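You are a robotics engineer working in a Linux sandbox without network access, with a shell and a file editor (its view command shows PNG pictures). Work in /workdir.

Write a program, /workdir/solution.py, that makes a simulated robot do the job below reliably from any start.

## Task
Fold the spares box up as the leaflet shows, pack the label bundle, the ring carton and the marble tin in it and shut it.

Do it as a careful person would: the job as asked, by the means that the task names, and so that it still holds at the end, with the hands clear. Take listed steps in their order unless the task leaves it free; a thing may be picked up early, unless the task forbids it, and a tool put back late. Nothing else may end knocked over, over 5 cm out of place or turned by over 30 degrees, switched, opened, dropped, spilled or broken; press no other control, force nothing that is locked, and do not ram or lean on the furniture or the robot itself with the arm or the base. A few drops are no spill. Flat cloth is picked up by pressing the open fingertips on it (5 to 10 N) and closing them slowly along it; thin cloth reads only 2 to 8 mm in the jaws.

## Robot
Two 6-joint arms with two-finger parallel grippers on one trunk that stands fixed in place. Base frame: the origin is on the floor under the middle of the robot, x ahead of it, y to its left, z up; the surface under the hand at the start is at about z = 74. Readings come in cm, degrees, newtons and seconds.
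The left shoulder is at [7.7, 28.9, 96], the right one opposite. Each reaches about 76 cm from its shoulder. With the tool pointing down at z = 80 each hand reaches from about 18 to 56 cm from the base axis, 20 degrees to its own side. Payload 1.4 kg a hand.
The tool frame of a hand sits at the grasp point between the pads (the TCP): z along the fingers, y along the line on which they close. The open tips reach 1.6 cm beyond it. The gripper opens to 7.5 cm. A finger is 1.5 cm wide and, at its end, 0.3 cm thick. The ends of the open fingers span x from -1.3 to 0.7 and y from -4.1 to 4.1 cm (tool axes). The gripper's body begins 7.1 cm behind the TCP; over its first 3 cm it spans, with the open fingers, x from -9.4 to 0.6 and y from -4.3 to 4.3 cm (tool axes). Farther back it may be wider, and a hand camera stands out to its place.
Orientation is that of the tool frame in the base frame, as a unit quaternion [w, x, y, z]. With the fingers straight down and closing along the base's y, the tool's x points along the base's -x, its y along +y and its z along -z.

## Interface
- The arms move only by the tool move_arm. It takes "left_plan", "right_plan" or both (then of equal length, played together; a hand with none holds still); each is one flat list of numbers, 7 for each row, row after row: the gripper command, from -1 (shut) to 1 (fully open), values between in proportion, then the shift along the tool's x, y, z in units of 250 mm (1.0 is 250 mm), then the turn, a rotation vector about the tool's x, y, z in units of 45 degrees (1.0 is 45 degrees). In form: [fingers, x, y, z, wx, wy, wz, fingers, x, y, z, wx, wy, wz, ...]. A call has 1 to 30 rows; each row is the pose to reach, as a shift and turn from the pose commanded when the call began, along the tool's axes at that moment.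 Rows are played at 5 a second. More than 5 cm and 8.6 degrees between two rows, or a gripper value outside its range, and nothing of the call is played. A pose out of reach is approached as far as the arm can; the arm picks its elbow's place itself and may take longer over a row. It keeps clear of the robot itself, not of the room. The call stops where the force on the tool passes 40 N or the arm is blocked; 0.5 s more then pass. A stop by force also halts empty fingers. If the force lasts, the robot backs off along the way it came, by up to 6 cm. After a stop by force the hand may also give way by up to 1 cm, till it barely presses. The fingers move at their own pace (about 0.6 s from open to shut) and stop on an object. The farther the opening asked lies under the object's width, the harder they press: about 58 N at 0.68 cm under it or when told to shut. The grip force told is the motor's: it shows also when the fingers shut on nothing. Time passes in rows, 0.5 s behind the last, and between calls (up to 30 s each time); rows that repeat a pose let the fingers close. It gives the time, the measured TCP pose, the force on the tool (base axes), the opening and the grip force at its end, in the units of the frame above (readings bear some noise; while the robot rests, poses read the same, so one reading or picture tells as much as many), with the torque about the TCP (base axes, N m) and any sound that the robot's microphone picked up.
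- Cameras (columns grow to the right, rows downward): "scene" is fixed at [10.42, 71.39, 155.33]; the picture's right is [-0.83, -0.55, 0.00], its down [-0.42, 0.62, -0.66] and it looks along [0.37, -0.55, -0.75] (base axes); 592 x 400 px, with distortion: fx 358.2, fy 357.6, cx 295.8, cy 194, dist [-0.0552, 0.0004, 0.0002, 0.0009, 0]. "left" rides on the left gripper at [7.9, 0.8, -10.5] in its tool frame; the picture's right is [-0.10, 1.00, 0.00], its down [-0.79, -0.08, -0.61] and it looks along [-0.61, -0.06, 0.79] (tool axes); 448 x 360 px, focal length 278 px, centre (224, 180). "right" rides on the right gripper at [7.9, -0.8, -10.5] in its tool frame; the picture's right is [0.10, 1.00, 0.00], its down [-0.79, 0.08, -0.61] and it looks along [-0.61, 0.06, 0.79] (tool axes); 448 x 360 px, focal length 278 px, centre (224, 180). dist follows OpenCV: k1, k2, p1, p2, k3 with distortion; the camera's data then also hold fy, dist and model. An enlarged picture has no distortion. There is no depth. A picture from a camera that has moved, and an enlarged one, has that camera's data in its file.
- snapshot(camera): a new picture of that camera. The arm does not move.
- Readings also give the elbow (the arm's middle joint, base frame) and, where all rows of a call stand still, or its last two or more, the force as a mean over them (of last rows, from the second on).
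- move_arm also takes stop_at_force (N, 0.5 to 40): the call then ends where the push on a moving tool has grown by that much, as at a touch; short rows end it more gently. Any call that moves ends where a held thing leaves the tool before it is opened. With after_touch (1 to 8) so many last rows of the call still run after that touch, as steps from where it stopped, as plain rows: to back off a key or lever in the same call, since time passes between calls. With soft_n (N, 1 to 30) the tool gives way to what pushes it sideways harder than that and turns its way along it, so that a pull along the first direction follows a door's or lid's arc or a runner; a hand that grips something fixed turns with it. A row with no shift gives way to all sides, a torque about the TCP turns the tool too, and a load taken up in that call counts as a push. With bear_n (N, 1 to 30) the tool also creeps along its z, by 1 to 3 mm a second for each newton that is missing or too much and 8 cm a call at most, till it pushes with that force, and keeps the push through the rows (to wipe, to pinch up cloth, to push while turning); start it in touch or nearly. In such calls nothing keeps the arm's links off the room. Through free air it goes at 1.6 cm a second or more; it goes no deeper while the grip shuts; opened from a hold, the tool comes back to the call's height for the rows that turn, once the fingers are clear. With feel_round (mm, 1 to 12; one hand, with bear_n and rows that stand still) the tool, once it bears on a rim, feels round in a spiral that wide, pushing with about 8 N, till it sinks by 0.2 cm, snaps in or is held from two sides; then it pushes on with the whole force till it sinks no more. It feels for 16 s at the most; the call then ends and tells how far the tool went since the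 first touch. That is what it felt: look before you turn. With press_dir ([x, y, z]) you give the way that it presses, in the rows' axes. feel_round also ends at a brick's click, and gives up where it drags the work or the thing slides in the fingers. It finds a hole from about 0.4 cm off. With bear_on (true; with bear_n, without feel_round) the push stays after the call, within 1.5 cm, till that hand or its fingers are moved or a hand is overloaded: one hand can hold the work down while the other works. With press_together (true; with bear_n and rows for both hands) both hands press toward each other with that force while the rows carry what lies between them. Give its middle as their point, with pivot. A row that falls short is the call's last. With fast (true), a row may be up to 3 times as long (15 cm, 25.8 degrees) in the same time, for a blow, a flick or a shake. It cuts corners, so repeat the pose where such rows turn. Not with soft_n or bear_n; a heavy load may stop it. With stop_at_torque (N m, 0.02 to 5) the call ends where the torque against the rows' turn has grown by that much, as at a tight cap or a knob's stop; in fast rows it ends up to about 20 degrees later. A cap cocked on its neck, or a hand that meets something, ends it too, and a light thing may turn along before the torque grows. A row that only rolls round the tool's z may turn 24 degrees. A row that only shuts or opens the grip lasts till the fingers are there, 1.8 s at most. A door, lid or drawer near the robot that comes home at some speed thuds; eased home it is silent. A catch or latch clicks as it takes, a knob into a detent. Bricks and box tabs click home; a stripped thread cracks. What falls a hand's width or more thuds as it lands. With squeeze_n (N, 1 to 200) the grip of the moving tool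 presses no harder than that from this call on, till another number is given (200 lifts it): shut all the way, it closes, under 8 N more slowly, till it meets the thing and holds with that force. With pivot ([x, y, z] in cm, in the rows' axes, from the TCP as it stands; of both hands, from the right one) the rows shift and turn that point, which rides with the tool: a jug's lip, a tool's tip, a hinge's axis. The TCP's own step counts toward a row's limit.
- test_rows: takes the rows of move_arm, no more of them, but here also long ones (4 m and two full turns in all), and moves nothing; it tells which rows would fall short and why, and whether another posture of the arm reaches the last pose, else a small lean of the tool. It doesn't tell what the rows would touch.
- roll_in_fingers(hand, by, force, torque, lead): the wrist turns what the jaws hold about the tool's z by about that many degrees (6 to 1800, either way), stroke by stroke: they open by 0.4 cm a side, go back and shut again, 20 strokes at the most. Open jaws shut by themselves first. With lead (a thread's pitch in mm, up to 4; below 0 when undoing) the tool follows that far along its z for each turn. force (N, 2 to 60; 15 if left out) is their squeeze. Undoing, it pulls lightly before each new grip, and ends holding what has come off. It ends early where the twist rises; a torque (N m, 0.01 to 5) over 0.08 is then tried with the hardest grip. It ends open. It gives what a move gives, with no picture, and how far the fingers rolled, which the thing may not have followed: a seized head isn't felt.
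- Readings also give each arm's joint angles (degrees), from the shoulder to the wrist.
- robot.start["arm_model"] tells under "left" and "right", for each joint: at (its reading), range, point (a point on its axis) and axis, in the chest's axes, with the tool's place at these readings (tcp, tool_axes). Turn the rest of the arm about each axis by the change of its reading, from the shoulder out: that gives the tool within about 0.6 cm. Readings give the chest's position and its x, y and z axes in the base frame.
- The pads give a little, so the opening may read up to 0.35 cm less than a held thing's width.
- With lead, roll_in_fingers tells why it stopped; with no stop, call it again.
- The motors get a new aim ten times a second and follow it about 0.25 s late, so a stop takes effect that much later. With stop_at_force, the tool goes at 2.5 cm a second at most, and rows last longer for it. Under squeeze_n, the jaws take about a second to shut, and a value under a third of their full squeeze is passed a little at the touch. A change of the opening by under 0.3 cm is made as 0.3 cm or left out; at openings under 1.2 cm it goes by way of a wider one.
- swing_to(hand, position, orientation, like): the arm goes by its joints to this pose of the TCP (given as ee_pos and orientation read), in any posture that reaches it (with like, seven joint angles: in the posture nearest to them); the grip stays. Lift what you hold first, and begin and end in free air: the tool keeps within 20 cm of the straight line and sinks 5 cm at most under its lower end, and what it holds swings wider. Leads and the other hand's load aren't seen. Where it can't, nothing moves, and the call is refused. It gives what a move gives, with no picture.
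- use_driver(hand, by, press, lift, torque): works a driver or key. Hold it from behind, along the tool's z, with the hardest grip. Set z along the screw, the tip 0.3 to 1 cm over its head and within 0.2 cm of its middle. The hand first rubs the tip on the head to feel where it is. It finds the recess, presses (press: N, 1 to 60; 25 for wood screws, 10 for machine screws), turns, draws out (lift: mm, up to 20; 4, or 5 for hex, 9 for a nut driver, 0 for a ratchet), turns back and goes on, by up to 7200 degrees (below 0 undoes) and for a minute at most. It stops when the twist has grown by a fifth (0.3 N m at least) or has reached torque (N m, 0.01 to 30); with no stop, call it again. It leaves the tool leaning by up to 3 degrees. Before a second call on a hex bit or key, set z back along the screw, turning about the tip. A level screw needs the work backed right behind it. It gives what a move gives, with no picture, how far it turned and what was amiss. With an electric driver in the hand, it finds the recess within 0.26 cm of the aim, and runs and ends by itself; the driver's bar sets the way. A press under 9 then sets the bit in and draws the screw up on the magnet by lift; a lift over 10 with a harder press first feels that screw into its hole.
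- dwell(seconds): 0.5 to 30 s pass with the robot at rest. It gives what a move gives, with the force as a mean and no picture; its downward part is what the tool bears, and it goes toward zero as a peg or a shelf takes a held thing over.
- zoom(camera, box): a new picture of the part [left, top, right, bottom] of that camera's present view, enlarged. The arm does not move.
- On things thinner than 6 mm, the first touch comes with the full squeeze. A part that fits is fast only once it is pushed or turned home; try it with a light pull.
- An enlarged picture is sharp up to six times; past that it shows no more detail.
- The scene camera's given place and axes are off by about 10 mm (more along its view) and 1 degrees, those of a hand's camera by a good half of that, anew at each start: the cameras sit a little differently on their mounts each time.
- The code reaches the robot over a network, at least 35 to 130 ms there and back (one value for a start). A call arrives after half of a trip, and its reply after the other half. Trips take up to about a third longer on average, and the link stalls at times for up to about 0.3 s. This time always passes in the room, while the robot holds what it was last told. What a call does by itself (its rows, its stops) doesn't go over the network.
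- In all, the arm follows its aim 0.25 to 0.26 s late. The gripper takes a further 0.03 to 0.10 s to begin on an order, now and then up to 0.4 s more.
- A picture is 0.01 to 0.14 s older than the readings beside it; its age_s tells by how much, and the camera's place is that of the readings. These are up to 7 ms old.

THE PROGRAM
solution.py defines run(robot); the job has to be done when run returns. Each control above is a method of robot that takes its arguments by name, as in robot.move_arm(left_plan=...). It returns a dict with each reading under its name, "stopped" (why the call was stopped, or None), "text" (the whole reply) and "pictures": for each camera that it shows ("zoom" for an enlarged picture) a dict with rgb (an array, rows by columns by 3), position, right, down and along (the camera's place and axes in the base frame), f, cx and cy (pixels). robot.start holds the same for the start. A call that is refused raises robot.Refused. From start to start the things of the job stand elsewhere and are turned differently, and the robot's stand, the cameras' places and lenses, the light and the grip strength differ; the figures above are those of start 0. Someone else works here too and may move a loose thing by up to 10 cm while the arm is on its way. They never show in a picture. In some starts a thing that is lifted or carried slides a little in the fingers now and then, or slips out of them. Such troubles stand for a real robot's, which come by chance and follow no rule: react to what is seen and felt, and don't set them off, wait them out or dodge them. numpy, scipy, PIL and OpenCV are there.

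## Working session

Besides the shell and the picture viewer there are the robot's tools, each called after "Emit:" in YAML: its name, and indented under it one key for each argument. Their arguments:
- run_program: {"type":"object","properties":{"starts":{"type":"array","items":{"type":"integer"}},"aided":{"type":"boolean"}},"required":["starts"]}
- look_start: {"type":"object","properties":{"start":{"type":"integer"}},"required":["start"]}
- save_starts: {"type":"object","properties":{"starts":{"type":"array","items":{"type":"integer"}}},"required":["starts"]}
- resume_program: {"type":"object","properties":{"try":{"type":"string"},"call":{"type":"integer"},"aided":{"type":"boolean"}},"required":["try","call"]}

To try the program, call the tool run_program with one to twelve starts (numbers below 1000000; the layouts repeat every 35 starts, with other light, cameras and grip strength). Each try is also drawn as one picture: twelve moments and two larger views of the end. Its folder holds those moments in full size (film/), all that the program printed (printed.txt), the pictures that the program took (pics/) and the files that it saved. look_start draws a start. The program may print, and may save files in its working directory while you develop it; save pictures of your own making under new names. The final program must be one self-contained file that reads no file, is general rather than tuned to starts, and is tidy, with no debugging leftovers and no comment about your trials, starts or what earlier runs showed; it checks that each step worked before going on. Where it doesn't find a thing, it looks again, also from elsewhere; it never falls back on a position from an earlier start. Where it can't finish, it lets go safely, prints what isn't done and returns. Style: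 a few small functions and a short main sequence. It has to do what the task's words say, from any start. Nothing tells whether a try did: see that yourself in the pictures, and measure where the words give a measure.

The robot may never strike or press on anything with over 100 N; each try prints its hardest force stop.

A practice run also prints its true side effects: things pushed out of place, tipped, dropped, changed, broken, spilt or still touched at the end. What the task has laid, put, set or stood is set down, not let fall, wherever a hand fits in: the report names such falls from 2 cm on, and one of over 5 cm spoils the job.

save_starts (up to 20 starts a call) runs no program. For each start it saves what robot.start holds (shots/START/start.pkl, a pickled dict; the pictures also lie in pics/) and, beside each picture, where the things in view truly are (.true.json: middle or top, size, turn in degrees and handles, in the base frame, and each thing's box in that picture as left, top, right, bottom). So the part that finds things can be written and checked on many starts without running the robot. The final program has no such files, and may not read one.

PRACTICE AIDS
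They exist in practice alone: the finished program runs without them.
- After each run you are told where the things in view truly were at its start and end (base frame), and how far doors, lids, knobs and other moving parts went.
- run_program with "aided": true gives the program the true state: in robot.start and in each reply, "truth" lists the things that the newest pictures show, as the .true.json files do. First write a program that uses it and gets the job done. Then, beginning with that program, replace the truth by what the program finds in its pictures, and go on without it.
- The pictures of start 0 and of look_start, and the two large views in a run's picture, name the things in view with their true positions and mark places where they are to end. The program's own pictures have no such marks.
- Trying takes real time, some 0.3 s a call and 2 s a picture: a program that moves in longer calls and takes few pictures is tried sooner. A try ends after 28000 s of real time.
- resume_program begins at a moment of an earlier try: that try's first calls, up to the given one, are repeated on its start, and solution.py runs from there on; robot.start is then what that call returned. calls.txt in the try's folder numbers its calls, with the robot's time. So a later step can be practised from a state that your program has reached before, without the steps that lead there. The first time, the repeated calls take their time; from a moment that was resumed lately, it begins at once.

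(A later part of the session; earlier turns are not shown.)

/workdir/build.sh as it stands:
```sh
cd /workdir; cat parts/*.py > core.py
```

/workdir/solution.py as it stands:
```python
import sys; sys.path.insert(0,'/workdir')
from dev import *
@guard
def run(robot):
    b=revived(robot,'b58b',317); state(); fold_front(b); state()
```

Emit:
resume_program:
  try: "146_start58"
  call: 317
  aided: true

```text
start 58: the program ran to its end; ended at 773 s after 31 calls; force stops 0; side effects: none; picture: runs/153_start58/film.png
truly, at the start (base frame, cm): spares box middle [51.3, 26.1, 74.1], turned 21.0 degrees; label bundle middle [68.6, -6.9, 74.9], turned 143.0 degrees; spares box inside top [51.3, 26.2, 74.3], turned 21.0 degrees; ring carton middle [53.0, -2.9, 75.0], turned -37.0 degrees; marble tin middle [40.8, -0.5, 75.0], turned 57.0 degrees; gear guard middle [40.4, -51.0, 75.2], turned -90.0 degrees; spares box left side middle [39.3, 21.5, 74.1], turned to 0.0 degrees (shut 90.0, open 0.0); spares box left back ear middle [35.6, 31.4, 74.1], turned to 0.0 degrees (shut 90.0, open 0.0); spares box left front ear middle [43.1, 11.7, 74.1], turned to -0.0 degrees (shut 90.0, open 0.0); spares box left lid wing middle [33.0, 41.5, 74.1], turned to 0.0 degrees (shut 90.0, open 0.0); spares box back wall middle [47.6, 36.0, 74.1], turned to -0.0 degrees (shut 90.0, open 0.0); big gear middle [39.4, -26.5, 77.0], turned -90.0 degrees; idler gear middle [50.4, -27.5, 75.4], turned -90.0 degrees; spares box front wall middle [55.1, 16.2, 74.1], turned to -0.0 degrees (shut 90.0, open 0.0); spares box lid middle [44.1, 45.4, 74.1], turned to 0.0 degrees (shut 90.0, open 0.0); spares box wall top middle [56.1, 13.4, 74.1], turned to -0.0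 degrees (shut 90.0, open 0.0)
truly, at the end (base frame, cm): spares box middle [37.9, 15.0, 74.2], turned 1.0 degrees; label bundle middle [54.9, -10.1, 74.9], turned 142.0 degrees; spares box inside top [37.9, 15.2, 74.3], turned 1.0 degrees; ring carton middle [42.9, -13.2, 75.0], turned -37.0 degrees; marble tin middle [34.4, -16.4, 75.0], turned 56.0 degrees; spares box wall top middle [38.1, 7.4, 79.5], turned to 87.3 degrees (shut 90.0, open 0.0); spares box front wall middle [38.1, 7.1, 76.8], turned to 89.5 degrees (shut 90.0, open 0.0); spares box inner wall middle [38.1, 7.8, 76.9], turned to 91.9 degrees (shut 90.0, open 0.0); spares box left front ear middle [30.8, 7.2, 76.8], turned to 89.6 degrees (shut 90.0, open 0.0); spares box right front ear middle [45.4, 7.6, 76.8], turned to 89.6 degrees (shut 90.0, open 0.0); spares box lid middle [37.4, 35.6, 74.2], turned to -0.0 degrees (shut 90.0, open 0.0); spares box back wall middle [37.7, 25.6, 74.2], turned to 0.0 degrees (shut 90.0, open 0.0); spares box left back ear middle [30.5, 22.3, 76.8], turned to 90.8 degrees (shut 90.0, open 0.0); spares box right back ear middle [45.0, 22.5, 76.8], turned to 94.1 degrees (shut 90.0, open 0.0); spares box left lid wing middle [25.7, 35.7, 74.2], turned to 0.0 degrees (shut 90.0, open 0.0); spares box lid flap middle [37.2, 45.2, 74.2], turned to 0.0 degrees (shut 90.0, open 0.0)
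truly, parts that move: spares box left side turns from 90 (shut) to 0 (open) degrees: 0 at the start, 0 to 89.1 on the way, 89.1 at the end; spares box left back ear turns from 90 (shut) to 0 (open) degrees: 0 at the start, 0 to 91.2 on the way, 90.8 at the end; spares box left front ear turns from 90 (shut) to 0 (open) degrees: -0 at the start, -0 to 89.6 on the way, 89.6 at the end; spares box left lid wing turns from 90 (shut) to 0 (open) degrees: 0 at the start, 0 to 0 on the way, 0 at the end; spares box back wall turns from 90 (shut) to 0 (open) degrees: -0 at the start, -0.2 to 0.1 on the way, 0 at the end; spares box front wall turns from 90 (shut) to 0 (open) degrees: -0 at the start, -0 to 90 on the way, 89.5 at the end; spares box lid turns from 90 (shut) to 0 (open) degrees: 0 at the start, -0.1 to 0 on the way, -0 at the end; spares box wall top turns from 90 (shut) to 0 (open) degrees: -0 at the start, -0 to 87.3 on the way, 87.3 at the end
```

```bash
cd /workdir && cat runs/153_start58/log.txt | cut -c1-160
```

```text
 {'wt': 70, 'fw': 90, 'iw': 108, 'lfe': 90, 'rfe': 90, 'lbe': 91, 'rbe': 94}
323 come_in l -0.2,-7.3,6.3 e-0.2,0.1,-0.2 F-0,1,1 w5.0 [38.1,14.7 2] wt=70 iw=108 fw=90 lfe=90 rfe=90 ls=88 rs=88 lbe=91 rbe=94
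324 press_rim l -0.4,-7.2,4.9 e-0.4,0.2,-0.8 F-3,0,22 w5.0 
325 press_rim l -0.4,-7.2,5.0 e-0.4,0.2,-0.7 F-1,1,20 w5.0 
326 press_rim l -0.5,-7.1,4.8 e-0.5,0.3,-0.9 F0,-1,23 w5.0 
327 let_go l -0.1,14.4,10.1 e0.1,0.4,0.1 F4,-0,-1 w5.0 
328 come_in r -2.1,-6.8,1.9 e-0.1,-0.0,-0.1 F-0,-0,1 w4.9 
329 stroke_ta r -2.0,-7.3,1.9 e-0.0,0.3,-0.1 F3,5,-0 w0.8 [37.9,15.2 2] iw=111 wt=69
330 stroke_ta r -2.1,-7.3,1.8 e-0.1,0.2,-0.2 F3,6,3 w0.9 [37.9,15.2 1] 
331 stroke_ta r -2.2,-7.4,1.5 e-0.2,0.2,-0.1 F1,4,13 w0.9 iw=108 wt=72
SOUND heard: click, click
332 stroke_ta r -2.4,-7.7,-0.1 e-0.4,-0.1,-1.3 F-0,1,15 w0.9 [38.0,15.1 1] iw=99 wt=81
333 stroke_ta r -2.4,-7.7,-0.1 e-0.4,-0.1,-1.0 F2,4,16 w0.9 
334 stroke_ta r -2.1,-7.5,0.4 e-0.1,0.0,-0.2 F-2,-0,-2 w0.9 [37.9,15.0 1] 
335 leave r -2.4,-7.9,0.4 e-0.4,-0.0,-0.4 F3,4,-1 w7.5 
336 leave r -2.0,-7.7,10.7 e-0.0,0.2,-0.3 F-1,0,-2 w7.5 
337 let_go l -0.0,14.5,10.1 e0.0,0.1,0.0 F3,-0,-0 w5.0 r -2.3,-17.2,10.6 e-0.1,-0.1,-0.1 F2,3,-0 w7.5 
off -0.0,0.2,0.0 0.0
340 survey m941 37.9,15.2,1.0 top=81(-1) front=90(+0) inner=98(-0) e--=90(+0) e+-=90(-1) e-+=91(+0) e++=94(-3) s-=89(+2) s+=89(+1)
342 come_in l -0.1,-7.4,6.3 e-0.1,0.0,-0.2 F0,-0,1 w5.0 
343 press_rim l -0.4,-7.2,4.8 e-0.4,0.2,-0.9 F-0,0,22 w5.0 wt=86 iw=93
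344 press_rim l -0.4,-7.2,4.9 e-0.4,0.2,-0.8 F-0,0,18 w5.0 
345 let_go l 0.2,14.3,10.0 e0.2,0.3,-0.0 F2,-1,-1 w5.0 
348 survey m907 38.1,15.0,1.0
 {'wt': 87, 'fw': 90, 'iw': 92, 'lfe': 90, 'rfe': 90, 'lbe': 91, 'rbe': 94, 'ls': 89, 'rs': 89}
```

```bash
cd /workdir && sh build.sh && cp core.py solution.py && python3 -c "import solution" && python3 -m pyflakes solution.py 2>/dev/null | head; cp core.py tmp/core_154.py; rm -rf tmp/parts_154; cp -r parts tmp/parts_154
```

```text
(no output)
```

Emit:
run_program:
  starts: [62,63,64,65,66,67,68,69,70,71]
  aided: false

```text
start 62: the program ran to its end; ended at 1095 s after 454 calls; force stops 0; side effects: none; picture: runs/154_start62/film.png
truly, at the start (base frame, cm): spares box middle [46.4, 11.6, 74.1], turned 2.0 degrees; label bundle middle [50.9, -21.1, 74.9], turned -152.0 degrees; spares box inside top [46.4, 11.8, 74.3], turned 2.0 degrees; ring carton middle [29.4, -26.4, 75.0], turned 146.0 degrees; marble tin middle [27.1, -7.8, 75.0], turned 40.0 degrees; spares box left side middle [33.6, 11.2, 74.1], turned to 0.0 degrees (shut 90.0, open 0.0); spares box left front ear middle [34.0, 0.7, 74.1], turned to -0.0 degrees (shut 90.0, open 0.0); spares box left back ear middle [33.3, 21.7, 74.1], turned to 0.0 degrees (shut 90.0, open 0.0); spares box front wall middle [46.8, 1.1, 74.1], turned to -0.0 degrees (shut 90.0, open 0.0); spares box back wall middle [46.1, 22.2, 74.1], turned to -0.0 degrees (shut 90.0, open 0.0); spindle gear middle [38.9, -28.5, 77.5], turned -90.0 degrees; spares box wall top middle [46.9, -1.9, 74.1], turned to -0.0 degrees (shut 90.0, open 0.0); spares box left lid wing middle [34.0, 32.2, 74.1], turned to 0.0 degrees (shut 90.0, open 0.0); spares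 box inner wall middle [47.0, -4.9, 74.1], turned to -0.0 degrees (shut 90.0, open 0.0); big gear middle [29.4, -36.5, 77.0], turned -90.0 degrees; spindle gear middle [47.4, -28.5, 77.5], turned -90.0 degrees
truly, at the end (base frame, cm): big gear middle [29.4, -36.5, 77.0], turned -90.0 degrees; spindle gear middle [39.3, -28.7, 77.5], turned -90.0 degrees; idler gear middle [40.4, -37.5, 75.4], turned -90.0 degrees; spindle gear middle [47.4, -28.5, 77.5], turned -90.0 degrees; crank middle [54.4, -38.4, 77.8], turned -90.0 degrees; crank rest middle [54.4, -38.5, 75.4], turned -90.0 degrees; spares box back wall middle [38.6, 12.5, 76.8], turned to 87.8 degrees (shut 90.0, open 0.0); gear guard middle [30.4, -61.0, 75.2], turned -90.0 degrees; spares box wall top middle [38.4, -3.1, 79.5], turned to 88.8 degrees (shut 90.0, open 0.0); spares box inner wall middle [38.4, -2.7, 76.9], turned to 90.5 degrees (shut 90.0, open 0.0); spares box lid middle [38.5, 5.2, 79.1], turned to 94.8 degrees (shut 90.0, open 0.0); spares box left lid wing middle [29.0, 5.0, 77.1], turned to 96.3 degrees (shut 90.0, open 0.0); spares box left side middle [28.3, 4.6, 76.8], turned to 89.7 degrees (shut 90.0, open 0.0); star knob middle [57.4, 63.0, 76.3], turned -90.0 degrees; spares box right side middle [48.7, 4.4, 76.8], turned to 89.7 degrees (shut 90.0, open 0.0)
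truly, parts that move: spares box left side turns from 90 (shut) to 0 (open) degrees: 0 at the start, 0 to 145.5 on the way, 89.7 at the end; spares box left front ear turns from 90 (shut) to 0 (open) degrees: -0 at the start, -25.4 to 147.8 on the way, 89.6 at the end; spares box left back ear turns from 90 (shut) to 0 (open) degrees: 0 at the start, -25.3 to 161.1 on the way, 89.5 at the end; spares box front wall turns from 90 (shut) to 0 (open) degrees: -0 at the start, -0 to 90.4 on the way, 89.5 at the end; spares box back wall turns from 90 (shut) to 0 (open) degrees: -0 at the start, -0.2 to 90.5 on the way, 87.8 at the end; spares box wall top turns from 90 (shut) to 0 (open) degrees: -0 at the start, -0.1 to 105.2 on the way, 88.8 at the end; spares box left lid wing turns from 90 (shut) to 0 (open) degrees: 0 at the start, 0 to 170.5 on the way, 96.3 at the end; spares box inner wall turns from 90 (shut) to 0 (open) degrees: -0 at the start, -1.8 to 109.5 on the way, 90.5 at the end

start 63: the program ran to its end; ended at 1147 s after 468 calls; force stops 0; side effects: none; picture: runs/154_start63/film.png
truly, at the start (base frame, cm): spares box middle [36.6, 15.0, 74.1], turned -12.0 degrees; label bundle middle [25.4, -12.8, 74.9], turned 105.0 degrees; spares box inside top [36.7, 15.2, 74.3], turned -12.0 degrees; ring carton middle [45.5, -18.5, 75.0], turned -55.0 degrees; marble tin middle [35.6, -13.3, 75.0], turned 21.0 degrees; spares box front wall middle [34.4, 4.7, 74.1], turned to -0.0 degrees (shut 90.0, open 0.0); spares box left side middle [24.1, 17.7, 74.1], turned to 0.0 degrees (shut 90.0, open 0.0); spares box wall top middle [33.7, 1.8, 74.1], turned to -0.0 degrees (shut 90.0, open 0.0); spares box left front ear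 middle [21.9, 7.5, 74.1], turned to -0.0 degrees (shut 90.0, open 0.0); spares box inner wall middle [33.1, -1.1, 74.1], turned to -0.0 degrees (shut 90.0, open 0.0); spares box back wall middle [38.9, 25.4, 74.1], turned to -0.0 degrees (shut 90.0, open 0.0); spindle gear middle [38.9, -28.5, 77.5], turned -90.0 degrees; spares box left back ear middle [26.3, 28.0, 74.1], turned to 0.0 degrees (shut 90.0, open 0.0); spares box right side middle [49.1, 12.3, 74.1], turned to 0.0 degrees (shut 90.0, open 0.0); spares box right front ear middle [46.9, 2.0, 74.1], turned to -0.0 degrees (shut 90.0, open 0.0); spares box right back ear middle [51.4, 22.6, 74.1], turned to 0.0 degrees (shut 90.0, open 0.0)
truly, at the end (base frame, cm): big gear middle [29.4, -36.5, 77.0], turned -90.0 degrees; spindle gear middle [38.9, -28.5, 77.5], turned -90.0 degrees; idler gear middle [40.4, -37.5, 75.4], turned -90.0 degrees; spindle gear middle [47.4, -28.5, 77.5], turned -90.0 degrees; crank middle [54.4, -38.4, 77.8], turned -90.0 degrees; crank rest middle [54.4, -38.5, 75.4], turned -90.0 degrees; filling nozzle middle [40.9, 63.0, 76.5], turned -90.0 degrees; spares box back wall middle [38.1, 13.1, 76.8], turned to 87.8 degrees (shut 90.0, open 0.0); gear guard middle [30.4, -61.0, 75.2], turned -90.0 degrees; filling nozzle middle [48.4, 63.0, 76.5], turned -90.0 degrees; spares box wall top middle [37.5, -2.5, 79.5], turned to 88.3 degrees (shut 90.0, open 0.0); spares box inner wall middle [37.5, -2.1, 76.9], turned to 91.0 degrees (shut 90.0, open 0.0); spares box lid middle [37.8, 5.8, 79.1], turned to 94.7 degrees (shut 90.0, open 0.0); spares box left lid wing middle [28.3, 5.9, 77.1], turned to 94.3 degrees (shut 90.0, open 0.0); spares box left side middle [27.7,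 5.5, 76.8], turned to 89.7 degrees (shut 90.0, open 0.0); star knob middle [57.4, 63.0, 76.3], turned -90.0 degrees
truly, parts that move: spares box front wall turns from 90 (shut) to 0 (open) degrees: -0 at the start, -0.1 to 91.5 on the way, 89.5 at the end; spares box left side turns from 90 (shut) to 0 (open) degrees: 0 at the start, 0 to 145.6 on the way, 89.7 at the end; spares box wall top turns from 90 (shut) to 0 (open) degrees: -0 at the start, -0.1 to 100 on the way, 88.3 at the end; spares box left front ear turns from 90 (shut) to 0 (open) degrees: -0 at the start, -25.4 to 147.2 on the way, 89.6 at the end; spares box inner wall turns from 90 (shut) to 0 (open) degrees: -0 at the start, -1.6 to 109.8 on the way, 91 at the end; spares box back wall turns from 90 (shut) to 0 (open) degrees: -0 at the start, -0.5 to 90.5 on the way, 87.8 at the end; spares box left back ear turns from 90 (shut) to 0 (open) degrees: 0 at the start, -25.4 to 166.6 on the way, 90.3 at the end; spares box right side turns from 90 (shut) to 0 (open) degrees: 0 at the start, 0 to 147 on the way, 89.7 at the end
A step was broken off: the marble tin isn't in the fingers

start 64: the program ran to its end; ended at 1235 s after 512 calls; force stops 0; side effects: none; picture: runs/154_start64/film.png
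truly, at the start (base frame, cm): spares box middle [50.3, 12.9, 74.1], turned 32.0 degrees; label bundle middle [61.1, -24.6, 74.9], turned 137.0 degrees; spares box inside top [50.2, 13.1, 74.3], turned 32.0 degrees; ring carton middle [39.0, -10.7, 75.0], turned 84.0 degrees; marble tin middle [48.4, -19.5, 75.0], turned 169.0 degrees; spares box left back ear middle [33.9, 14.9, 74.1], turned to 0.0 degrees (shut 90.0, open 0.0); spares box left side middle [39.5, 6.1, 74.1], turned to 0.0 degrees (shut 90.0, open 0.0); spares box left lid wing middle [29.2, 24.3, 74.1], turned to 0.0 degrees (shut 90.0, open 0.0); spares box back wall middle [44.7, 21.9, 74.1], turned to -0.0 degrees (shut 90.0, open 0.0); spares box lid middle [39.3, 30.3, 74.1], turned to -0.0 degrees (shut 90.0, open 0.0); big gear middle [39.4, -41.5, 77.0], turned -90.0 degrees; spares box left front ear middle [45.1, -2.8, 74.1], turned to -0.0 degrees (shut 90.0, open 0.0); spares box lid flap middle [34.1, 38.5, 74.1], turned to 0.0 degrees (shut 90.0, open 0.0); spares box front wall middle [56.0, 4.0, 74.1], turned to -0.0 degrees (shut 90.0, open 0.0); spares box right back ear middle [55.5, 28.7, 74.1], turned to 0.0 degrees (shut 90.0, open 0.0); spares box wall top middle [57.6, 1.5, 74.1], turned to -0.0 degrees (shut 90.0, open 0.0)
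truly, at the end (base frame, cm): spares box middle [37.4, 3.5, 74.1], turned -2.0 degrees; big gear middle [39.4, -41.5, 77.0], turned -90.0 degrees; spindle gear middle [48.9, -33.5, 77.5], turned -90.0 degrees; filling nozzle middle [43.4, 58.0, 76.5], turned -90.0 degrees; idler gear middle [50.4, -42.5, 75.4], turned -90.0 degrees; spindle gear middle [57.4, -33.5, 77.5], turned -90.0 degrees; filling nozzle middle [50.9, 58.0, 76.5], turned -90.0 degrees; spares box back wall middle [37.7, 11.5, 76.8], turned to 87.8 degrees (shut 90.0, open 0.0); spares box wall top middle [37.2, -4.1, 79.5], turned to 89.8 degrees (shut 90.0, open 0.0); spares box front wall middle [37.2, -4.5, 76.8], turned to 89.5 degrees (shut 90.0, open 0.0); spares box inner wall middle [37.2, -3.7, 76.8], turned to 89.5 degrees (shut 90.0, open 0.0); spares box lid flap middle [37.2, -3.3, 76.6], turned to 84.9 degrees (shut 90.0, open 0.0); filling nozzle middle [58.4, 58.0, 76.5], turned -90.0 degrees; check valve middle [50.4, 66.5, 75.6], turned -90.0 degrees; valve rack middle [50.4, 66.5, 74.8], turned -90.0 degrees; spares box lid middle [37.5, 4.2, 79.1], turned to 94.8 degrees (shut 90.0, open 0.0)
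truly, parts that move: spares box left back ear turns from 90 (shut) to 0 (open) degrees: 0 at the start, -22.3 to 167.1 on the way, 89.5 at the end; spares box left side turns from 90 (shut) to 0 (open) degrees: 0 at the start, -4.7 to 144.4 on the way, 89.7 at the end; spares box left lid wing turns from 90 (shut) to 0 (open) degrees: 0 at the start, -9.7 to 170.8 on the way, 97.6 at the end; spares box back wall turns from 90 (shut) to 0 (open) degrees: -0 at the start, -0.1 to 90.5 on the way, 87.8 at the end; spares box lid turns from 90 (shut) to 0 (open) degrees: -0 at the start, -0.4 to 94.8 on the way, 94.8 at the end; spares box left front ear turns from 90 (shut) to 0 (open) degrees: -0 at the start, -22.3 to 144 on the way, 89.6 at the end; spares box lid flap turns from 90 (shut) to 0 (open) degrees: 0 at the start, 0 to 100.2 on the way, 84.9 at the end; spares box front wall turns from 90 (shut) to 0 (open) degrees: -0 at the start, -0 to 90.8 on the way, 89.5 at the end
A step was broken off: the marble tin isn't in the fingers

start 65: the program ran to its end; ended at 1189 s after 507 calls; force stops 0; side effects: none; picture: runs/154_start65/film.png
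truly, at the start (base frame, cm): spares box middle [49.0, 13.3, 74.1], turned 11.0 degrees; label bundle middle [66.4, -19.8, 74.9], turned 64.0 degrees; spares box inside top [49.0, 13.5, 74.3], turned 11.0 degrees; ring carton middle [53.3, -21.2, 75.0], turned 82.0 degrees; marble tin middle [39.7, -20.9, 75.0], turned -105.0 degrees; spares box left side middle [36.4, 10.8, 74.1], turned to 0.0 degrees (shut 90.0, open 0.0); spares box left back ear middle [34.4, 21.1, 74.1], turned to 0.0 degrees (shut 90.0, open 0.0); big gear middle [34.4, -41.5, 77.0], turned -90.0 degrees; spares box left front ear middle [38.5, 0.5, 74.1], turned to -0.0 degrees (shut 90.0, open 0.0); spares box left lid wing middle [33.4, 31.5, 74.1], turned to 0.0 degrees (shut 90.0, open 0.0); spares box back wall middle [46.9, 23.7, 74.1], turned to -0.0 degrees (shut 90.0, open 0.0); idler gear middle [45.4, -42.5, 75.4], turned -90.0 degrees; spares box front wall middle [51.1, 2.9, 74.1], turned to -0.0 degrees (shut 90.0, open 0.0); spindle gear middle [43.9, -33.5, 77.5], turned -90.0 degrees; gear guard middle [35.4, -66.0, 75.2], turned -90.0 degrees; spares box wall top middle [51.7, 0.0, 74.1], turned to -0.0 degrees (shut 90.0, open 0.0)
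truly, at the end (base frame, cm): big gear middle [34.4, -41.5, 77.0], turned -90.0 degrees; spindle gear middle [43.9, -33.5, 77.5], turned -90.0 degrees; idler gear middle [45.4, -42.5, 75.4], turned -90.0 degrees; filling nozzle middle [38.4, 58.0, 76.5], turned -90.0 degrees; spindle gear middle [52.4, -33.5, 77.5], turned -90.0 degrees; filling nozzle middle [45.9, 58.0, 76.5], turned -90.0 degrees; spares box back wall middle [38.2, 12.0, 76.8], turned to 87.8 degrees (shut 90.0, open 0.0); spares box wall top middle [38.3, -3.6, 79.5], turned to 89.0 degrees (shut 90.0, open 0.0); filling nozzle middle [53.4, 58.0, 76.5], turned -90.0 degrees; crank middle [59.4, -43.4, 77.8], turned -90.0 degrees; spares box front wall middle [38.3, -4.0, 76.8], turned to 89.5 degrees (shut 90.0, open 0.0); crank rest middle [59.4, -43.5, 75.4], turned -90.0 degrees; valve rack middle [45.4, 66.5, 74.8], turned -90.0 degrees; gear guard middle [35.4, -66.0, 75.2], turned -90.0 degrees; spares box lid middle [38.2, 4.7, 79.1], turned to 94.8 degrees (shut 90.0, open 0.0); spares box left lid wing middle [28.8, 4.4, 77.1], turned to 96.7 degrees (shut 90.0, open 0.0)
truly, parts that move: spares box left side turns from 90 (shut) to 0 (open) degrees: 0 at the start, 0 to 146.7 on the way, 89.7 at the end; spares box left back ear turns from 90 (shut) to 0 (open) degrees: 0 at the start, -27.9 to 166.3 on the way, 89.6 at the end; spares box left front ear turns from 90 (shut) to 0 (open) degrees: -0 at the start, -27.9 to 150.8 on the way, 89.6 at the end; spares box left lid wing turns from 90 (shut) to 0 (open) degrees: 0 at the start, 0 to 170.3 on the way, 96.7 at the end; spares box back wall turns from 90 (shut) to 0 (open) degrees: -0 at the start, -0.6 to 90.5 on the way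, 87.8 at the end; spares box front wall turns from 90 (shut) to 0 (open) degrees: -0 at the start, -0.1 to 91.3 on the way, 89.5 at the end; spares box wall top turns from 90 (shut) to 0 (open) degrees: -0 at the start, -0.1 to 104.7 on the way, 89 at the end; spares box lid turns from 90 (shut) to 0 (open) degrees: 0 at the start, -0.6 to 94.8 on the way, 94.8 at the end
A step was broken off: stopped in row 13 (right hand): the held thing left the tool; the commanded pose is now the measured one

start 66: the program ran to its end; ended at 1194 s after 508 calls; force stops 0; side effects: none; picture: runs/154_start66/film.png
truly, at the start (base frame, cm): spares box middle [48.6, 17.6, 74.1], turned -12.0 degrees; label bundle middle [61.8, -5.6, 74.9], turned 144.0 degrees; spares box inside top [48.7, 17.8, 74.3], turned -12.0 degrees; ring carton middle [50.2, -11.3, 75.0], turned -179.0 degrees; marble tin middle [34.4, -7.9, 75.0], turned 82.0 degrees; spares box left back ear middle [38.3, 30.5, 74.1], turned to 0.0 degrees (shut 90.0, open 0.0); spares box left side middle [36.1, 20.3, 74.1], turned to 0.0 degrees (shut 90.0, open 0.0); spares box back wall middle [50.8, 27.9, 74.1], turned to -0.0 degrees (shut 90.0, open 0.0); spares box left lid wing middle [41.5, 40.5, 74.1], turned to 0.0 degrees (shut 90.0, open 0.0); spares box left front ear middle [33.9, 10.0, 74.1], turned to -0.0 degrees (shut 90.0, open 0.0); spindle gear middle [48.9, -23.5, 77.5], turned -90.0 degrees; spares box inner wall middle [45.2, 1.5, 74.1], turned to -0.0 degrees (shut 90.0, open 0.0); spares box lid middle [52.9, 37.8, 74.1], turned to 0.0 degrees (shut 90.0, open 0.0); big gear middle [39.4, -31.5, 77.0], turned -90.0 degrees; spares box front wall middle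 [46.4, 7.3, 74.1], turned to -0.0 degrees (shut 90.0, open 0.0); spares box wall top middle [45.8, 4.3, 74.1], turned to -0.0 degrees (shut 90.0, open 0.0)
truly, at the end (base frame, cm): big gear middle [39.4, -31.5, 77.0], turned -90.0 degrees; spindle gear middle [48.9, -23.5, 77.5], turned -90.0 degrees; idler gear middle [50.4, -32.5, 75.4], turned -90.0 degrees; gear guard middle [40.4, -56.0, 75.2], turned -90.0 degrees; spares box back wall middle [38.0, 11.9, 76.8], turned to 87.8 degrees (shut 90.0, open 0.0); spindle gear middle [57.4, -23.5, 77.5], turned -90.0 degrees; spares box front wall middle [37.7, -4.1, 76.8], turned to 89.5 degrees (shut 90.0, open 0.0); crank middle [64.4, -33.4, 77.8], turned -90.0 degrees; spares box lid middle [37.9, 4.5, 79.1], turned to 94.8 degrees (shut 90.0, open 0.0); crank rest middle [64.4, -33.5, 75.4], turned -90.0 degrees; spares box left side middle [27.7, 4.0, 76.8], turned to 89.7 degrees (shut 90.0, open 0.0); spares box right side middle [48.0, 3.7, 76.8], turned to 89.7 degrees (shut 90.0, open 0.0)
truly, parts that move: spares box left back ear turns from 90 (shut) to 0 (open) degrees: 0 at the start, -21.4 to 163.3 on the way, 89.5 at the end; spares box left side turns from 90 (shut) to 0 (open) degrees: 0 at the start, -4.6 to 144.1 on the way, 89.7 at the end; spares box back wall turns from 90 (shut) to 0 (open) degrees: -0 at the start, -1.5 to 90.5 on the way, 87.8 at the end; spares box left lid wing turns from 90 (shut) to 0 (open) degrees: 0 at the start, -2.4 to 171.2 on the way, 96.9 at the end; spares box left front ear turns from 90 (shut) to 0 (open) degrees: -0 at the start, -21.4 to 149 on the way, 89.6 at the end; spares box inner wall turns from 90 (shut) to 0 (open) degrees: -0 at the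 start, -1.8 to 108.8 on the way, 89.6 at the end; spares box lid turns from 90 (shut) to 0 (open) degrees: 0 at the start, -0.3 to 94.8 on the way, 94.8 at the end; spares box front wall turns from 90 (shut) to 0 (open) degrees: -0 at the start, -0 to 91.6 on the way, 89.5 at the end
A step was broken off: stopped in row 11 (right hand): the held thing left the tool; the commanded pose is now the measured one

start 67: the program ran to its end; ended at 1171 s after 459 calls; force stops 0; side effects: none; picture: runs/154_start67/film.png
truly, at the start (base frame, cm): spares box middle [43.0, 5.8, 74.1], turned 22.0 degrees; label bundle middle [61.3, -17.5, 74.9], turned 29.0 degrees; spares box inside top [43.0, 6.0, 74.3], turned 22.0 degrees; ring carton middle [45.2, -25.4, 75.0], turned 69.0 degrees; marble tin middle [33.8, -17.7, 75.0], turned 147.0 degrees; spares box left side middle [31.1, 1.0, 74.1], turned to 0.0 degrees (shut 90.0, open 0.0); spares box left back ear middle [27.2, 10.8, 74.1], turned to 0.0 degrees (shut 90.0, open 0.0); spindle gear middle [43.9, -33.5, 77.5], turned -90.0 degrees; spares box left front ear middle [35.1, -8.7, 74.1], turned to -0.0 degrees (shut 90.0, open 0.0); spares box left lid wing middle [24.3, 20.8, 74.1], turned to 0.0 degrees (shut 90.0, open 0.0); spares box back wall middle [39.0, 15.6, 74.1], turned to -0.0 degrees (shut 90.0, open 0.0); big gear middle [34.4, -41.5, 77.0], turned -90.0 degrees; spindle gear middle [52.4, -33.5, 77.5], turned -90.0 degrees; spares box lid middle [35.3, 24.9, 74.1], turned to -0.0 degrees (shut 90.0, open 0.0); spares box front wall middle [47.0, -4.0, 74.1], turned to -0.0 degrees (shut 90.0, open 0.0); idler gear middle [45.4, -42.5, 75.4], turned -90.0 degrees
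truly, at the end (base frame, cm): big gear middle [34.4, -41.5, 77.0], turned -90.0 degrees; spindle gear middle [43.9, -33.5, 77.5], turned -90.0 degrees; idler gear middle [45.4, -42.5, 75.4], turned -90.0 degrees; spindle gear middle [52.4, -33.5, 77.5], turned -90.0 degrees; filling nozzle middle [38.4, 58.0, 76.5], turned -90.0 degrees; filling nozzle middle [45.9, 58.0, 76.5], turned -90.0 degrees; spares box back wall middle [38.8, 12.1, 76.8], turned to 87.8 degrees (shut 90.0, open 0.0); crank middle [59.4, -43.4, 77.8], turned -90.0 degrees; spares box wall top middle [38.4, -3.5, 79.5], turned to 88.9 degrees (shut 90.0, open 0.0); filling nozzle middle [53.4, 58.0, 76.5], turned -90.0 degrees; crank rest middle [59.4, -43.5, 75.4], turned -90.0 degrees; spares box inner wall middle [38.4, -3.1, 76.9], turned to 90.4 degrees (shut 90.0, open 0.0); gear guard middle [35.4, -66.0, 75.2], turned -90.0 degrees; spares box lid middle [38.6, 4.8, 79.1], turned to 94.8 degrees (shut 90.0, open 0.0); spares box left lid wing middle [29.1, 4.8, 77.1], turned to 93.6 degrees (shut 90.0, open 0.0); spares box left side middle [28.5, 4.4, 76.8], turned to 89.7 degrees (shut 90.0, open 0.0)
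truly, parts that move: spares box left side turns from 90 (shut) to 0 (open) degrees: 0 at the start, 0 to 146.6 on the way, 89.7 at the end; spares box left back ear turns from 90 (shut) to 0 (open) degrees: 0 at the start, -27.9 to 165.7 on the way, 89.6 at the end; spares box left front ear turns from 90 (shut) to 0 (open) degrees: -0 at the start, -27.9 to 148 on the way, 89.6 at the end; spares box left lid wing turns from 90 (shut) to 0 (open) degrees: 0 at the start, 0 to 164.5 on the way, 93.6 at the end; spares box back wall turns from 90 (shut) to 0 (open) degrees: -0 at the start, -0.5 to 90.5 on the way, 87.8 at the end; spares box lid turns from 90 (shut) to 0 (open) degrees: -0 at the start, -0.1 to 94.8 on the way, 94.8 at the end; spares box front wall turns from 90 (shut) to 0 (open) degrees: -0 at the start, -0 to 91.2 on the way, 89.5 at the end; spares box right back ear turns from 90 (shut) to 0 (open) degrees: 0 at the start, -25.9 to 163.4 on the way, 89.6 at the end

start 68: the program ran to its end; ended at 1261 s after 539 calls; force stops 0; side effects: none; picture: runs/154_start68/film.png
truly, at the start (base frame, cm): spares box middle [49.3, 30.2, 74.1], turned 12.0 degrees; label bundle middle [43.5, 3.0, 74.9], turned 169.0 degrees; spares box inside top [49.2, 30.4, 74.3], turned 12.0 degrees; ring carton middle [60.3, -0.6, 75.0], turned -7.0 degrees; marble tin middle [42.8, -10.6, 75.0], turned -10.0 degrees; spares box left side middle [36.7, 27.6, 74.1], turned to 0.0 degrees (shut 90.0, open 0.0); spares box left back ear middle [34.6, 37.9, 74.1], turned to 0.0 degrees (shut 90.0, open 0.0); spares box left front ear middle [38.9, 17.3, 74.1], turned to -0.0 degrees (shut 90.0, open 0.0); big gear middle [44.4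, -31.5, 77.0], turned -90.0 degrees; spares box back wall middle [47.1, 40.6, 74.1], turned to 0.0 degrees (shut 90.0, open 0.0); spares box left lid wing middle [33.5, 48.3, 74.1], turned to 0.0 degrees (shut 90.0, open 0.0); spares box front wall middle [51.4, 19.8, 74.1], turned to -0.0 degrees (shut 90.0, open 0.0); gear guard middle [45.4, -56.0, 75.2], turned -90.0 degrees; spares box lid middle [45.0, 50.4, 74.1], turned to 0.0 degrees (shut 90.0, open 0.0); spares box wall top middle [52.0, 16.9, 74.1], turned to -0.0 degrees (shut 90.0, open 0.0); spares box inner wall middle [52.6, 14.0, 74.1], turned to 0.0 degrees (shut 90.0, open 0.0)
truly, at the end (base frame, cm): big gear middle [44.4, -31.5, 77.0], turned -90.0 degrees; spindle gear middle [53.9, -23.5, 77.5], turned -90.0 degrees; idler gear middle [55.4, -32.5, 75.4], turned -90.0 degrees; gear guard middle [45.4, -56.0, 75.2], turned -90.0 degrees; spares box wall top middle [39.9, -4.8, 79.5], turned to 89.4 degrees (shut 90.0, open 0.0); spares box front wall middle [39.9, -5.2, 76.8], turned to 89.5 degrees (shut 90.0, open 0.0); spares box back wall middle [40.8, 10.7, 76.8], turned to 87.8 degrees (shut 90.0, open 0.0); spares box inner wall middle [39.9, -4.5, 76.9], turned to 89.9 degrees (shut 90.0, open 0.0); spindle gear middle [62.4, -23.5, 77.5], turned -90.0 degrees; filling nozzle middle [48.4, 68.0, 76.5], turned -90.0 degrees; spares box left side middle [30.2, 3.3, 76.8], turned to 89.7 degrees (shut 90.0, open 0.0); spares box lid middle [40.3, 3.5, 79.1], turned to 94.7 degrees (shut 90.0, open 0.0); filling nozzle middle [55.9, 68.0, 76.5], turned -90.0 degrees; crank middle [69.4, -33.4, 77.8], turned -90.0 degrees; crank rest middle [69.4, -33.5, 75.4], turned -90.0 degrees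; spares box right side middle [50.4, 2.2, 76.8], turned to 89.7 degrees (shut 90.0, open 0.0)
truly, parts that move: spares box left side turns from 90 (shut) to 0 (open) degrees: 0 at the start, -5 to 144.8 on the way, 89.7 at the end; spares box left back ear turns from 90 (shut) to 0 (open) degrees: 0 at the start, -23.4 to 167.5 on the way, 89.6 at the end; spares box left front ear turns from 90 (shut) to 0 (open) degrees: -0 at the start, -23.4 to 147.9 on the way, 89.6 at the end; spares box back wall turns from 90 (shut) to 0 (open) degrees: 0 at the start, -2.4 to 90.5 on the way, 87.8 at the end; spares box left lid wing turns from 90 (shut) to 0 (open) degrees: 0 at the start, -6 to 172 on the way, 98.7 at the end; spares box front wall turns from 90 (shut) to 0 (open) degrees: -0 at the start, -0.1 to 90.4 on the way, 89.5 at the end; spares box lid turns from 90 (shut) to 0 (open) degrees: 0 at the start, -0.1 to 94.8 on the way, 94.7 at the end; spares box wall top turns from 90 (shut) to 0 (open) degrees: -0 at the start, -0.1 to 100.4 on the way, 89.4 at the end

start 69: the program ran to its end; ended at 1116 s after 452 calls; force stops 0; side effects: none; picture: runs/154_start69/film.png
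truly, at the start (base frame, cm): spares box middle [37.4, 14.3, 74.1], turned -1.0 degrees; label bundle middle [49.9, -19.5, 74.9], turned -167.0 degrees; spares box inside top [37.4, 14.5, 74.3], turned -1.0 degrees; ring carton middle [32.7, -21.4, 75.0], turned -22.0 degrees; marble tin middle [41.8, -11.2, 75.0], turned -167.0 degrees; gear guard middle [25.4, -61.0, 75.2], turned -90.0 degrees; spares box left side middle [24.6, 14.6, 74.1], turned to -0.0 degrees (shut 90.0, open 0.0); spares box front wall middle [37.1, 3.7, 74.1], turned to -0.0 degrees (shut 90.0, open 0.0); spares box left front ear middle [24.3, 4.1, 74.1], turned to -0.0 degrees (shut 90.0, open 0.0); idler gear middle [35.4, -37.5, 75.4], turned -90.0 degrees; spares box wall top middle [37.1, 0.7, 74.1], turned to -0.0 degrees (shut 90.0, open 0.0); big gear middle [24.4, -36.5, 77.0], turned -90.0 degrees; spares box inner wall middle [37.0, -2.2, 74.1], turned to -0.0 degrees (shut 90.0, open 0.0); spares box back wall middle [37.6, 24.9, 74.1], turned to 0.0 degrees (shut 90.0, open 0.0); crank middle [49.4, -38.4, 77.8], turned -90.0 degrees; spares box right side middle [50.2, 14.0, 74.1], turned to -0.0 degrees (shut 90.0, open 0.0)
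truly, at the end (base frame, cm): spindle gear middle [33.9, -28.5, 77.5], turned -90.0 degrees; big gear middle [24.4, -36.5, 77.0], turned -90.0 degrees; idler gear middle [35.4, -37.5, 75.4], turned -90.0 degrees; spindle gear middle [42.4, -28.5, 77.5], turned -90.0 degrees; crank middle [49.4, -38.4, 77.8], turned -90.0 degrees; crank rest middle [49.4, -38.5, 75.4], turned -90.0 degrees; filling nozzle middle [28.4, 63.0, 76.5], turned -90.0 degrees; filling nozzle middle [35.9, 63.0, 76.5], turned -90.0 degrees; spares box back wall middle [38.2, 12.4, 76.8], turned to 87.8 degrees (shut 90.0, open 0.0); filling nozzle middle [43.4, 63.0, 76.5], turned -90.0 degrees; gear guard middle [25.4, -61.0, 75.2], turned -90.0 degrees; spares box wall top middle [37.9, -3.2, 79.5], turned to 89.0 degrees (shut 90.0, open 0.0); spares box front wall middle [37.9, -3.6, 76.8], turned to 89.5 degrees (shut 90.0, open 0.0); star knob middle [52.4, 63.0, 76.3], turned -90.0 degrees; spares box inner wall middle [37.9, -2.9, 76.9], turned to 90.3 degrees (shut 90.0, open 0.0); check valve middle [29.4, 71.5, 75.6], turned -90.0 degrees
truly, parts that move: spares box left side turns from 90 (shut) to 0 (open) degrees: -0 at the start, -0 to 146.2 on the way, 89.7 at the end; spares box front wall turns from 90 (shut) to 0 (open) degrees: -0 at the start, -0 to 90.4 on the way, 89.5 at the end; spares box left front ear turns from 90 (shut) to 0 (open) degrees: -0 at the start, -27.2 to 149 on the way, 89.6 at the end; spares box wall top turns from 90 (shut) to 0 (open) degrees: -0 at the start, -0 to 102.3 on the way, 89 at the end; spares box inner wall turns from 90 (shut) to 0 (open) degrees: -0 at the start, -1.5 to 109.8 on the way, 90.3 at the end; spares box back wall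 turns from 90 (shut) to 0 (open) degrees: 0 at the start, -1.9 to 90.5 on the way, 87.8 at the end; spares box right side turns from 90 (shut) to 0 (open) degrees: -0 at the start, -0 to 144.9 on the way, 89.7 at the end; spares box lid turns from 90 (shut) to 0 (open) degrees: 0 at the start, -0.5 to 94.8 on the way, 94.7 at the end
A step was broken off: the ring carton isn't in the fingers

start 70: the program ran to its end; ended at 1191 s after 463 calls; force stops 0; side effects: none; picture: runs/154_start70/film.png
truly, at the start (base frame, cm): spares box middle [41.7, 13.0, 74.1], turned 29.0 degrees; label bundle middle [62.3, -26.2, 74.9], turned 152.0 degrees; spares box inside top [41.7, 13.2, 74.3], turned 29.0 degrees; ring carton middle [43.5, -22.5, 75.0], turned 95.0 degrees; marble tin middle [30.0, -28.0, 75.0], turned -134.0 degrees; spindle gear middle [43.9, -33.5, 77.5], turned -90.0 degrees; spares box left side middle [30.6, 6.8, 74.1], turned to 0.0 degrees (shut 90.0, open 0.0); spares box left back ear middle [25.4, 15.9, 74.1], turned to 0.0 degrees (shut 90.0, open 0.0); big gear middle [34.4, -41.5, 77.0], turned -90.0 degrees; spares box left front ear middle [35.7, -2.4, 74.1], turned to -0.0 degrees (shut 90.0, open 0.0); spindle gear middle [52.4, -33.5, 77.5], turned -90.0 degrees; spares box back wall middle [36.6, 22.3, 74.1], turned to -0.0 degrees (shut 90.0, open 0.0); spares box left lid wing middle [21.3, 25.6, 74.1], turned to 0.0 degrees (shut 90.0, open 0.0); idler gear middle [45.4, -42.5, 75.4], turned -90.0 degrees; spares box front wall middle [46.9, 3.8, 74.1], turned to -0.0 degrees (shut 90.0, open 0.0); spares box inner wall middle [49.8, -1.4, 74.1], turned to -0.0 degrees (shut 90.0, open 0.0)
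truly, at the end (base frame, cm): big gear middle [34.4, -41.5, 77.0], turned -90.0 degrees; spindle gear middle [43.9, -33.5, 77.5], turned -90.0 degrees; idler gear middle [45.4, -42.5, 75.4], turned -90.0 degrees; filling nozzle middle [38.4, 58.0, 76.5], turned -90.0 degrees; spindle gear middle [52.4, -33.5, 77.5], turned -90.0 degrees; filling nozzle middle [45.9, 58.0, 76.5], turned -90.0 degrees; spares box back wall middle [38.8, 12.1, 76.8], turned to 87.8 degrees (shut 90.0, open 0.0); check valve middle [39.4, 66.5, 75.6], turned -90.0 degrees; filling nozzle middle [53.4, 58.0, 76.5], turned -90.0 degrees; spares box wall top middle [38.5, -3.6, 79.5], turned to 89.5 degrees (shut 90.0, open 0.0); crank middle [59.4, -43.4, 77.8], turned -90.0 degrees; check valve middle [45.4, 66.5, 75.6], turned -90.0 degrees; crank rest middle [59.4, -43.5, 75.4], turned -90.0 degrees; spares box inner wall middle [38.5, -3.2, 76.9], turned to 89.9 degrees (shut 90.0, open 0.0); valve rack middle [45.4, 66.5, 74.8], turned -90.0 degrees; gear guard middle [35.4, -66.0, 75.2], turned -90.0 degrees
truly, parts that move: spares box left side turns from 90 (shut) to 0 (open) degrees: 0 at the start, 0 to 145.1 on the way, 89.7 at the end; spares box left back ear turns from 90 (shut) to 0 (open) degrees: 0 at the start, -24.2 to 167 on the way, 89.6 at the end; spares box left front ear turns from 90 (shut) to 0 (open) degrees: -0 at the start, -24.2 to 149.1 on the way, 89.6 at the end; spares box back wall turns from 90 (shut) to 0 (open) degrees: -0 at the start, -0.1 to 90.5 on the way, 87.8 at the end; spares box left lid wing turns from 90 (shut) to 0 (open) degrees: 0 at the start, 0 to 165.8 on the way, 94 at the end; spares box front wall turns from 90 (shut) to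 0 (open) degrees: -0 at the start, -0 to 90.4 on the way, 89.5 at the end; spares box inner wall turns from 90 (shut) to 0 (open) degrees: -0 at the start, -0.4 to 109.2 on the way, 89.9 at the end; spares box lid turns from 90 (shut) to 0 (open) degrees: -0 at the start, -0.3 to 94.8 on the way, 94.8 at the end

start 71: the program ran to its end; ended at 1180 s after 468 calls; force stops 0; side effects: none; picture: runs/154_start71/film.png
truly, at the start (base frame, cm): spares box middle [31.5, 5.2, 74.1], turned 32.0 degrees; label bundle middle [40.5, -20.3, 74.9], turned 73.0 degrees; spares box inside top [31.4, 5.3, 74.3], turned 32.0 degrees; ring carton middle [61.9, -9.5, 75.0], turned 106.0 degrees; marble tin middle [31.5, -22.4, 75.0], turned 92.0 degrees; spares box back wall middle [25.9, 14.1, 74.1], turned to -0.0 degrees (shut 90.0, open 0.0); spares box right side middle [42.4, 12.1, 74.1], turned to 0.0 degrees (shut 90.0, open 0.0); spares box right back ear middle [36.7, 20.9, 74.1], turned to 0.0 degrees (shut 90.0, open 0.0); spares box front wall middle [37.2, -3.7, 74.1], turned to -0.0 degrees (shut 90.0, open 0.0); spares box left side middle [20.7, -1.7, 74.1], turned to 0.0 degrees (shut 90.0, open 0.0); spares box wall top middle [38.8, -6.3, 74.1], turned to -0.0 degrees (shut 90.0, open 0.0); spares box right front ear middle [48.0, 3.2, 74.1], turned to -0.0 degrees (shut 90.0, open 0.0); spares box left back ear middle [15.1, 7.2, 74.1], turned to 0.0 degrees (shut 90.0, open 0.0); spares box lid middle [20.5, 22.6, 74.1], turned to -0.0 degrees (shut 90.0, open 0.0); spares box left front ear middle [26.4, -10.5, 74.1], turned to -0.0 degrees (shut 90.0, open 0.0); spares box inner wall middle [40.4, -8.7, 74.1], turned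 to -0.0 degrees (shut 90.0, open 0.0)
truly, at the end (base frame, cm): spindle gear middle [33.9, -33.5, 77.5], turned -90.0 degrees; spindle gear middle [42.4, -33.5, 77.5], turned -90.0 degrees; big gear middle [24.4, -41.5, 77.0], turned -90.0 degrees; idler gear middle [35.4, -42.5, 75.4], turned -90.0 degrees; crank middle [49.4, -43.4, 77.8], turned -90.0 degrees; crank rest middle [49.4, -43.5, 75.4], turned -90.0 degrees; spares box back wall middle [38.8, 12.7, 76.8], turned to 87.8 degrees (shut 90.0, open 0.0); check valve middle [29.4, 66.5, 75.6], turned -90.0 degrees; check valve middle [35.4, 66.5, 75.6], turned -90.0 degrees; valve rack middle [35.4, 66.5, 74.8], turned -90.0 degrees; check valve middle [41.4, 66.5, 75.6], turned -90.0 degrees; spares box wall top middle [38.7, -2.9, 79.5], turned to 89.6 degrees (shut 90.0, open 0.0); spares box front wall middle [38.7, -3.2, 76.8], turned to 89.5 degrees (shut 90.0, open 0.0); spares box inner wall middle [38.7, -2.5, 76.8], turned to 89.7 degrees (shut 90.0, open 0.0); spares box lid middle [38.8, 5.4, 79.1], turned to 94.7 degrees (shut 90.0, open 0.0); star knob middle [52.4, 65.5, 76.3], turned -90.0 degrees
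truly, parts that move: spares box back wall turns from 90 (shut) to 0 (open) degrees: -0 at the start, -3.3 to 90.5 on the way, 87.8 at the end; spares box right side turns from 90 (shut) to 0 (open) degrees: 0 at the start, 0 to 145.9 on the way, 89.7 at the end; spares box right back ear turns from 90 (shut) to 0 (open) degrees: 0 at the start, -26.3 to 164.2 on the way, 89.6 at the end; spares box front wall turns from 90 (shut) to 0 (open) degrees: -0 at the start, -0 to 90.4 on the way, 89.5 at the end; spares box left side turns from 90 (shut) to 0 (open) degrees: 0 at the start, 0 to 146.1 on the way, 89.7 at the end; spares box wall top turns from 90 (shut) to 0 (open) degrees: -0 at the start, -0.1 to 104.2 on the way, 89.6 at the end; spares box right front ear turns from 90 (shut) to 0 (open) degrees: -0 at the start, -26.3 to 156 on the way, 89.6 at the end; spares box left back ear turns from 90 (shut) to 0 (open) degrees: 0 at the start, -27 to 166.8 on the way, 89.6 at the end
```

```bash
cd /workdir && cat > chk.py <<'EOF'
import sys,glob,os,cv2,numpy as np
rows=[]
for r in sys.argv[1:]:
    N={int(os.path.basename(f)[:3]):f for f in glob.glob(f'runs/{r}/pics/*.png')}
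    S=[n for n in sorted(N) if n and N[n].endswith('left.png') and N.get(n+1,'').endswith('right.png')]
    last=S[-1]
    before=[n for n in sorted(N) if n<last][-1]
    ims=[cv2.imread(N[before]),cv2.imread(N[last+1])]
    ims=[cv2.resize(i,(400,320)) for i in ims]
    cv2.putText(ims[0],r+' '+os.path.basename(N[before]),(3,14),0,.5,(0,255,0),1)
    rows.append(np.hstack(ims))
while len(rows)%2: rows.append(rows[0]*0)
cv2.imwrite('my/a.png',np.vstack([np.hstack(rows[i:i+2]) for i in range(0,len(rows),2)]))
EOF
python3 chk.py 154_start6{2,3,4,5,6,7,8,9} 154_start7{0,1}
```

```text
(no output)
```

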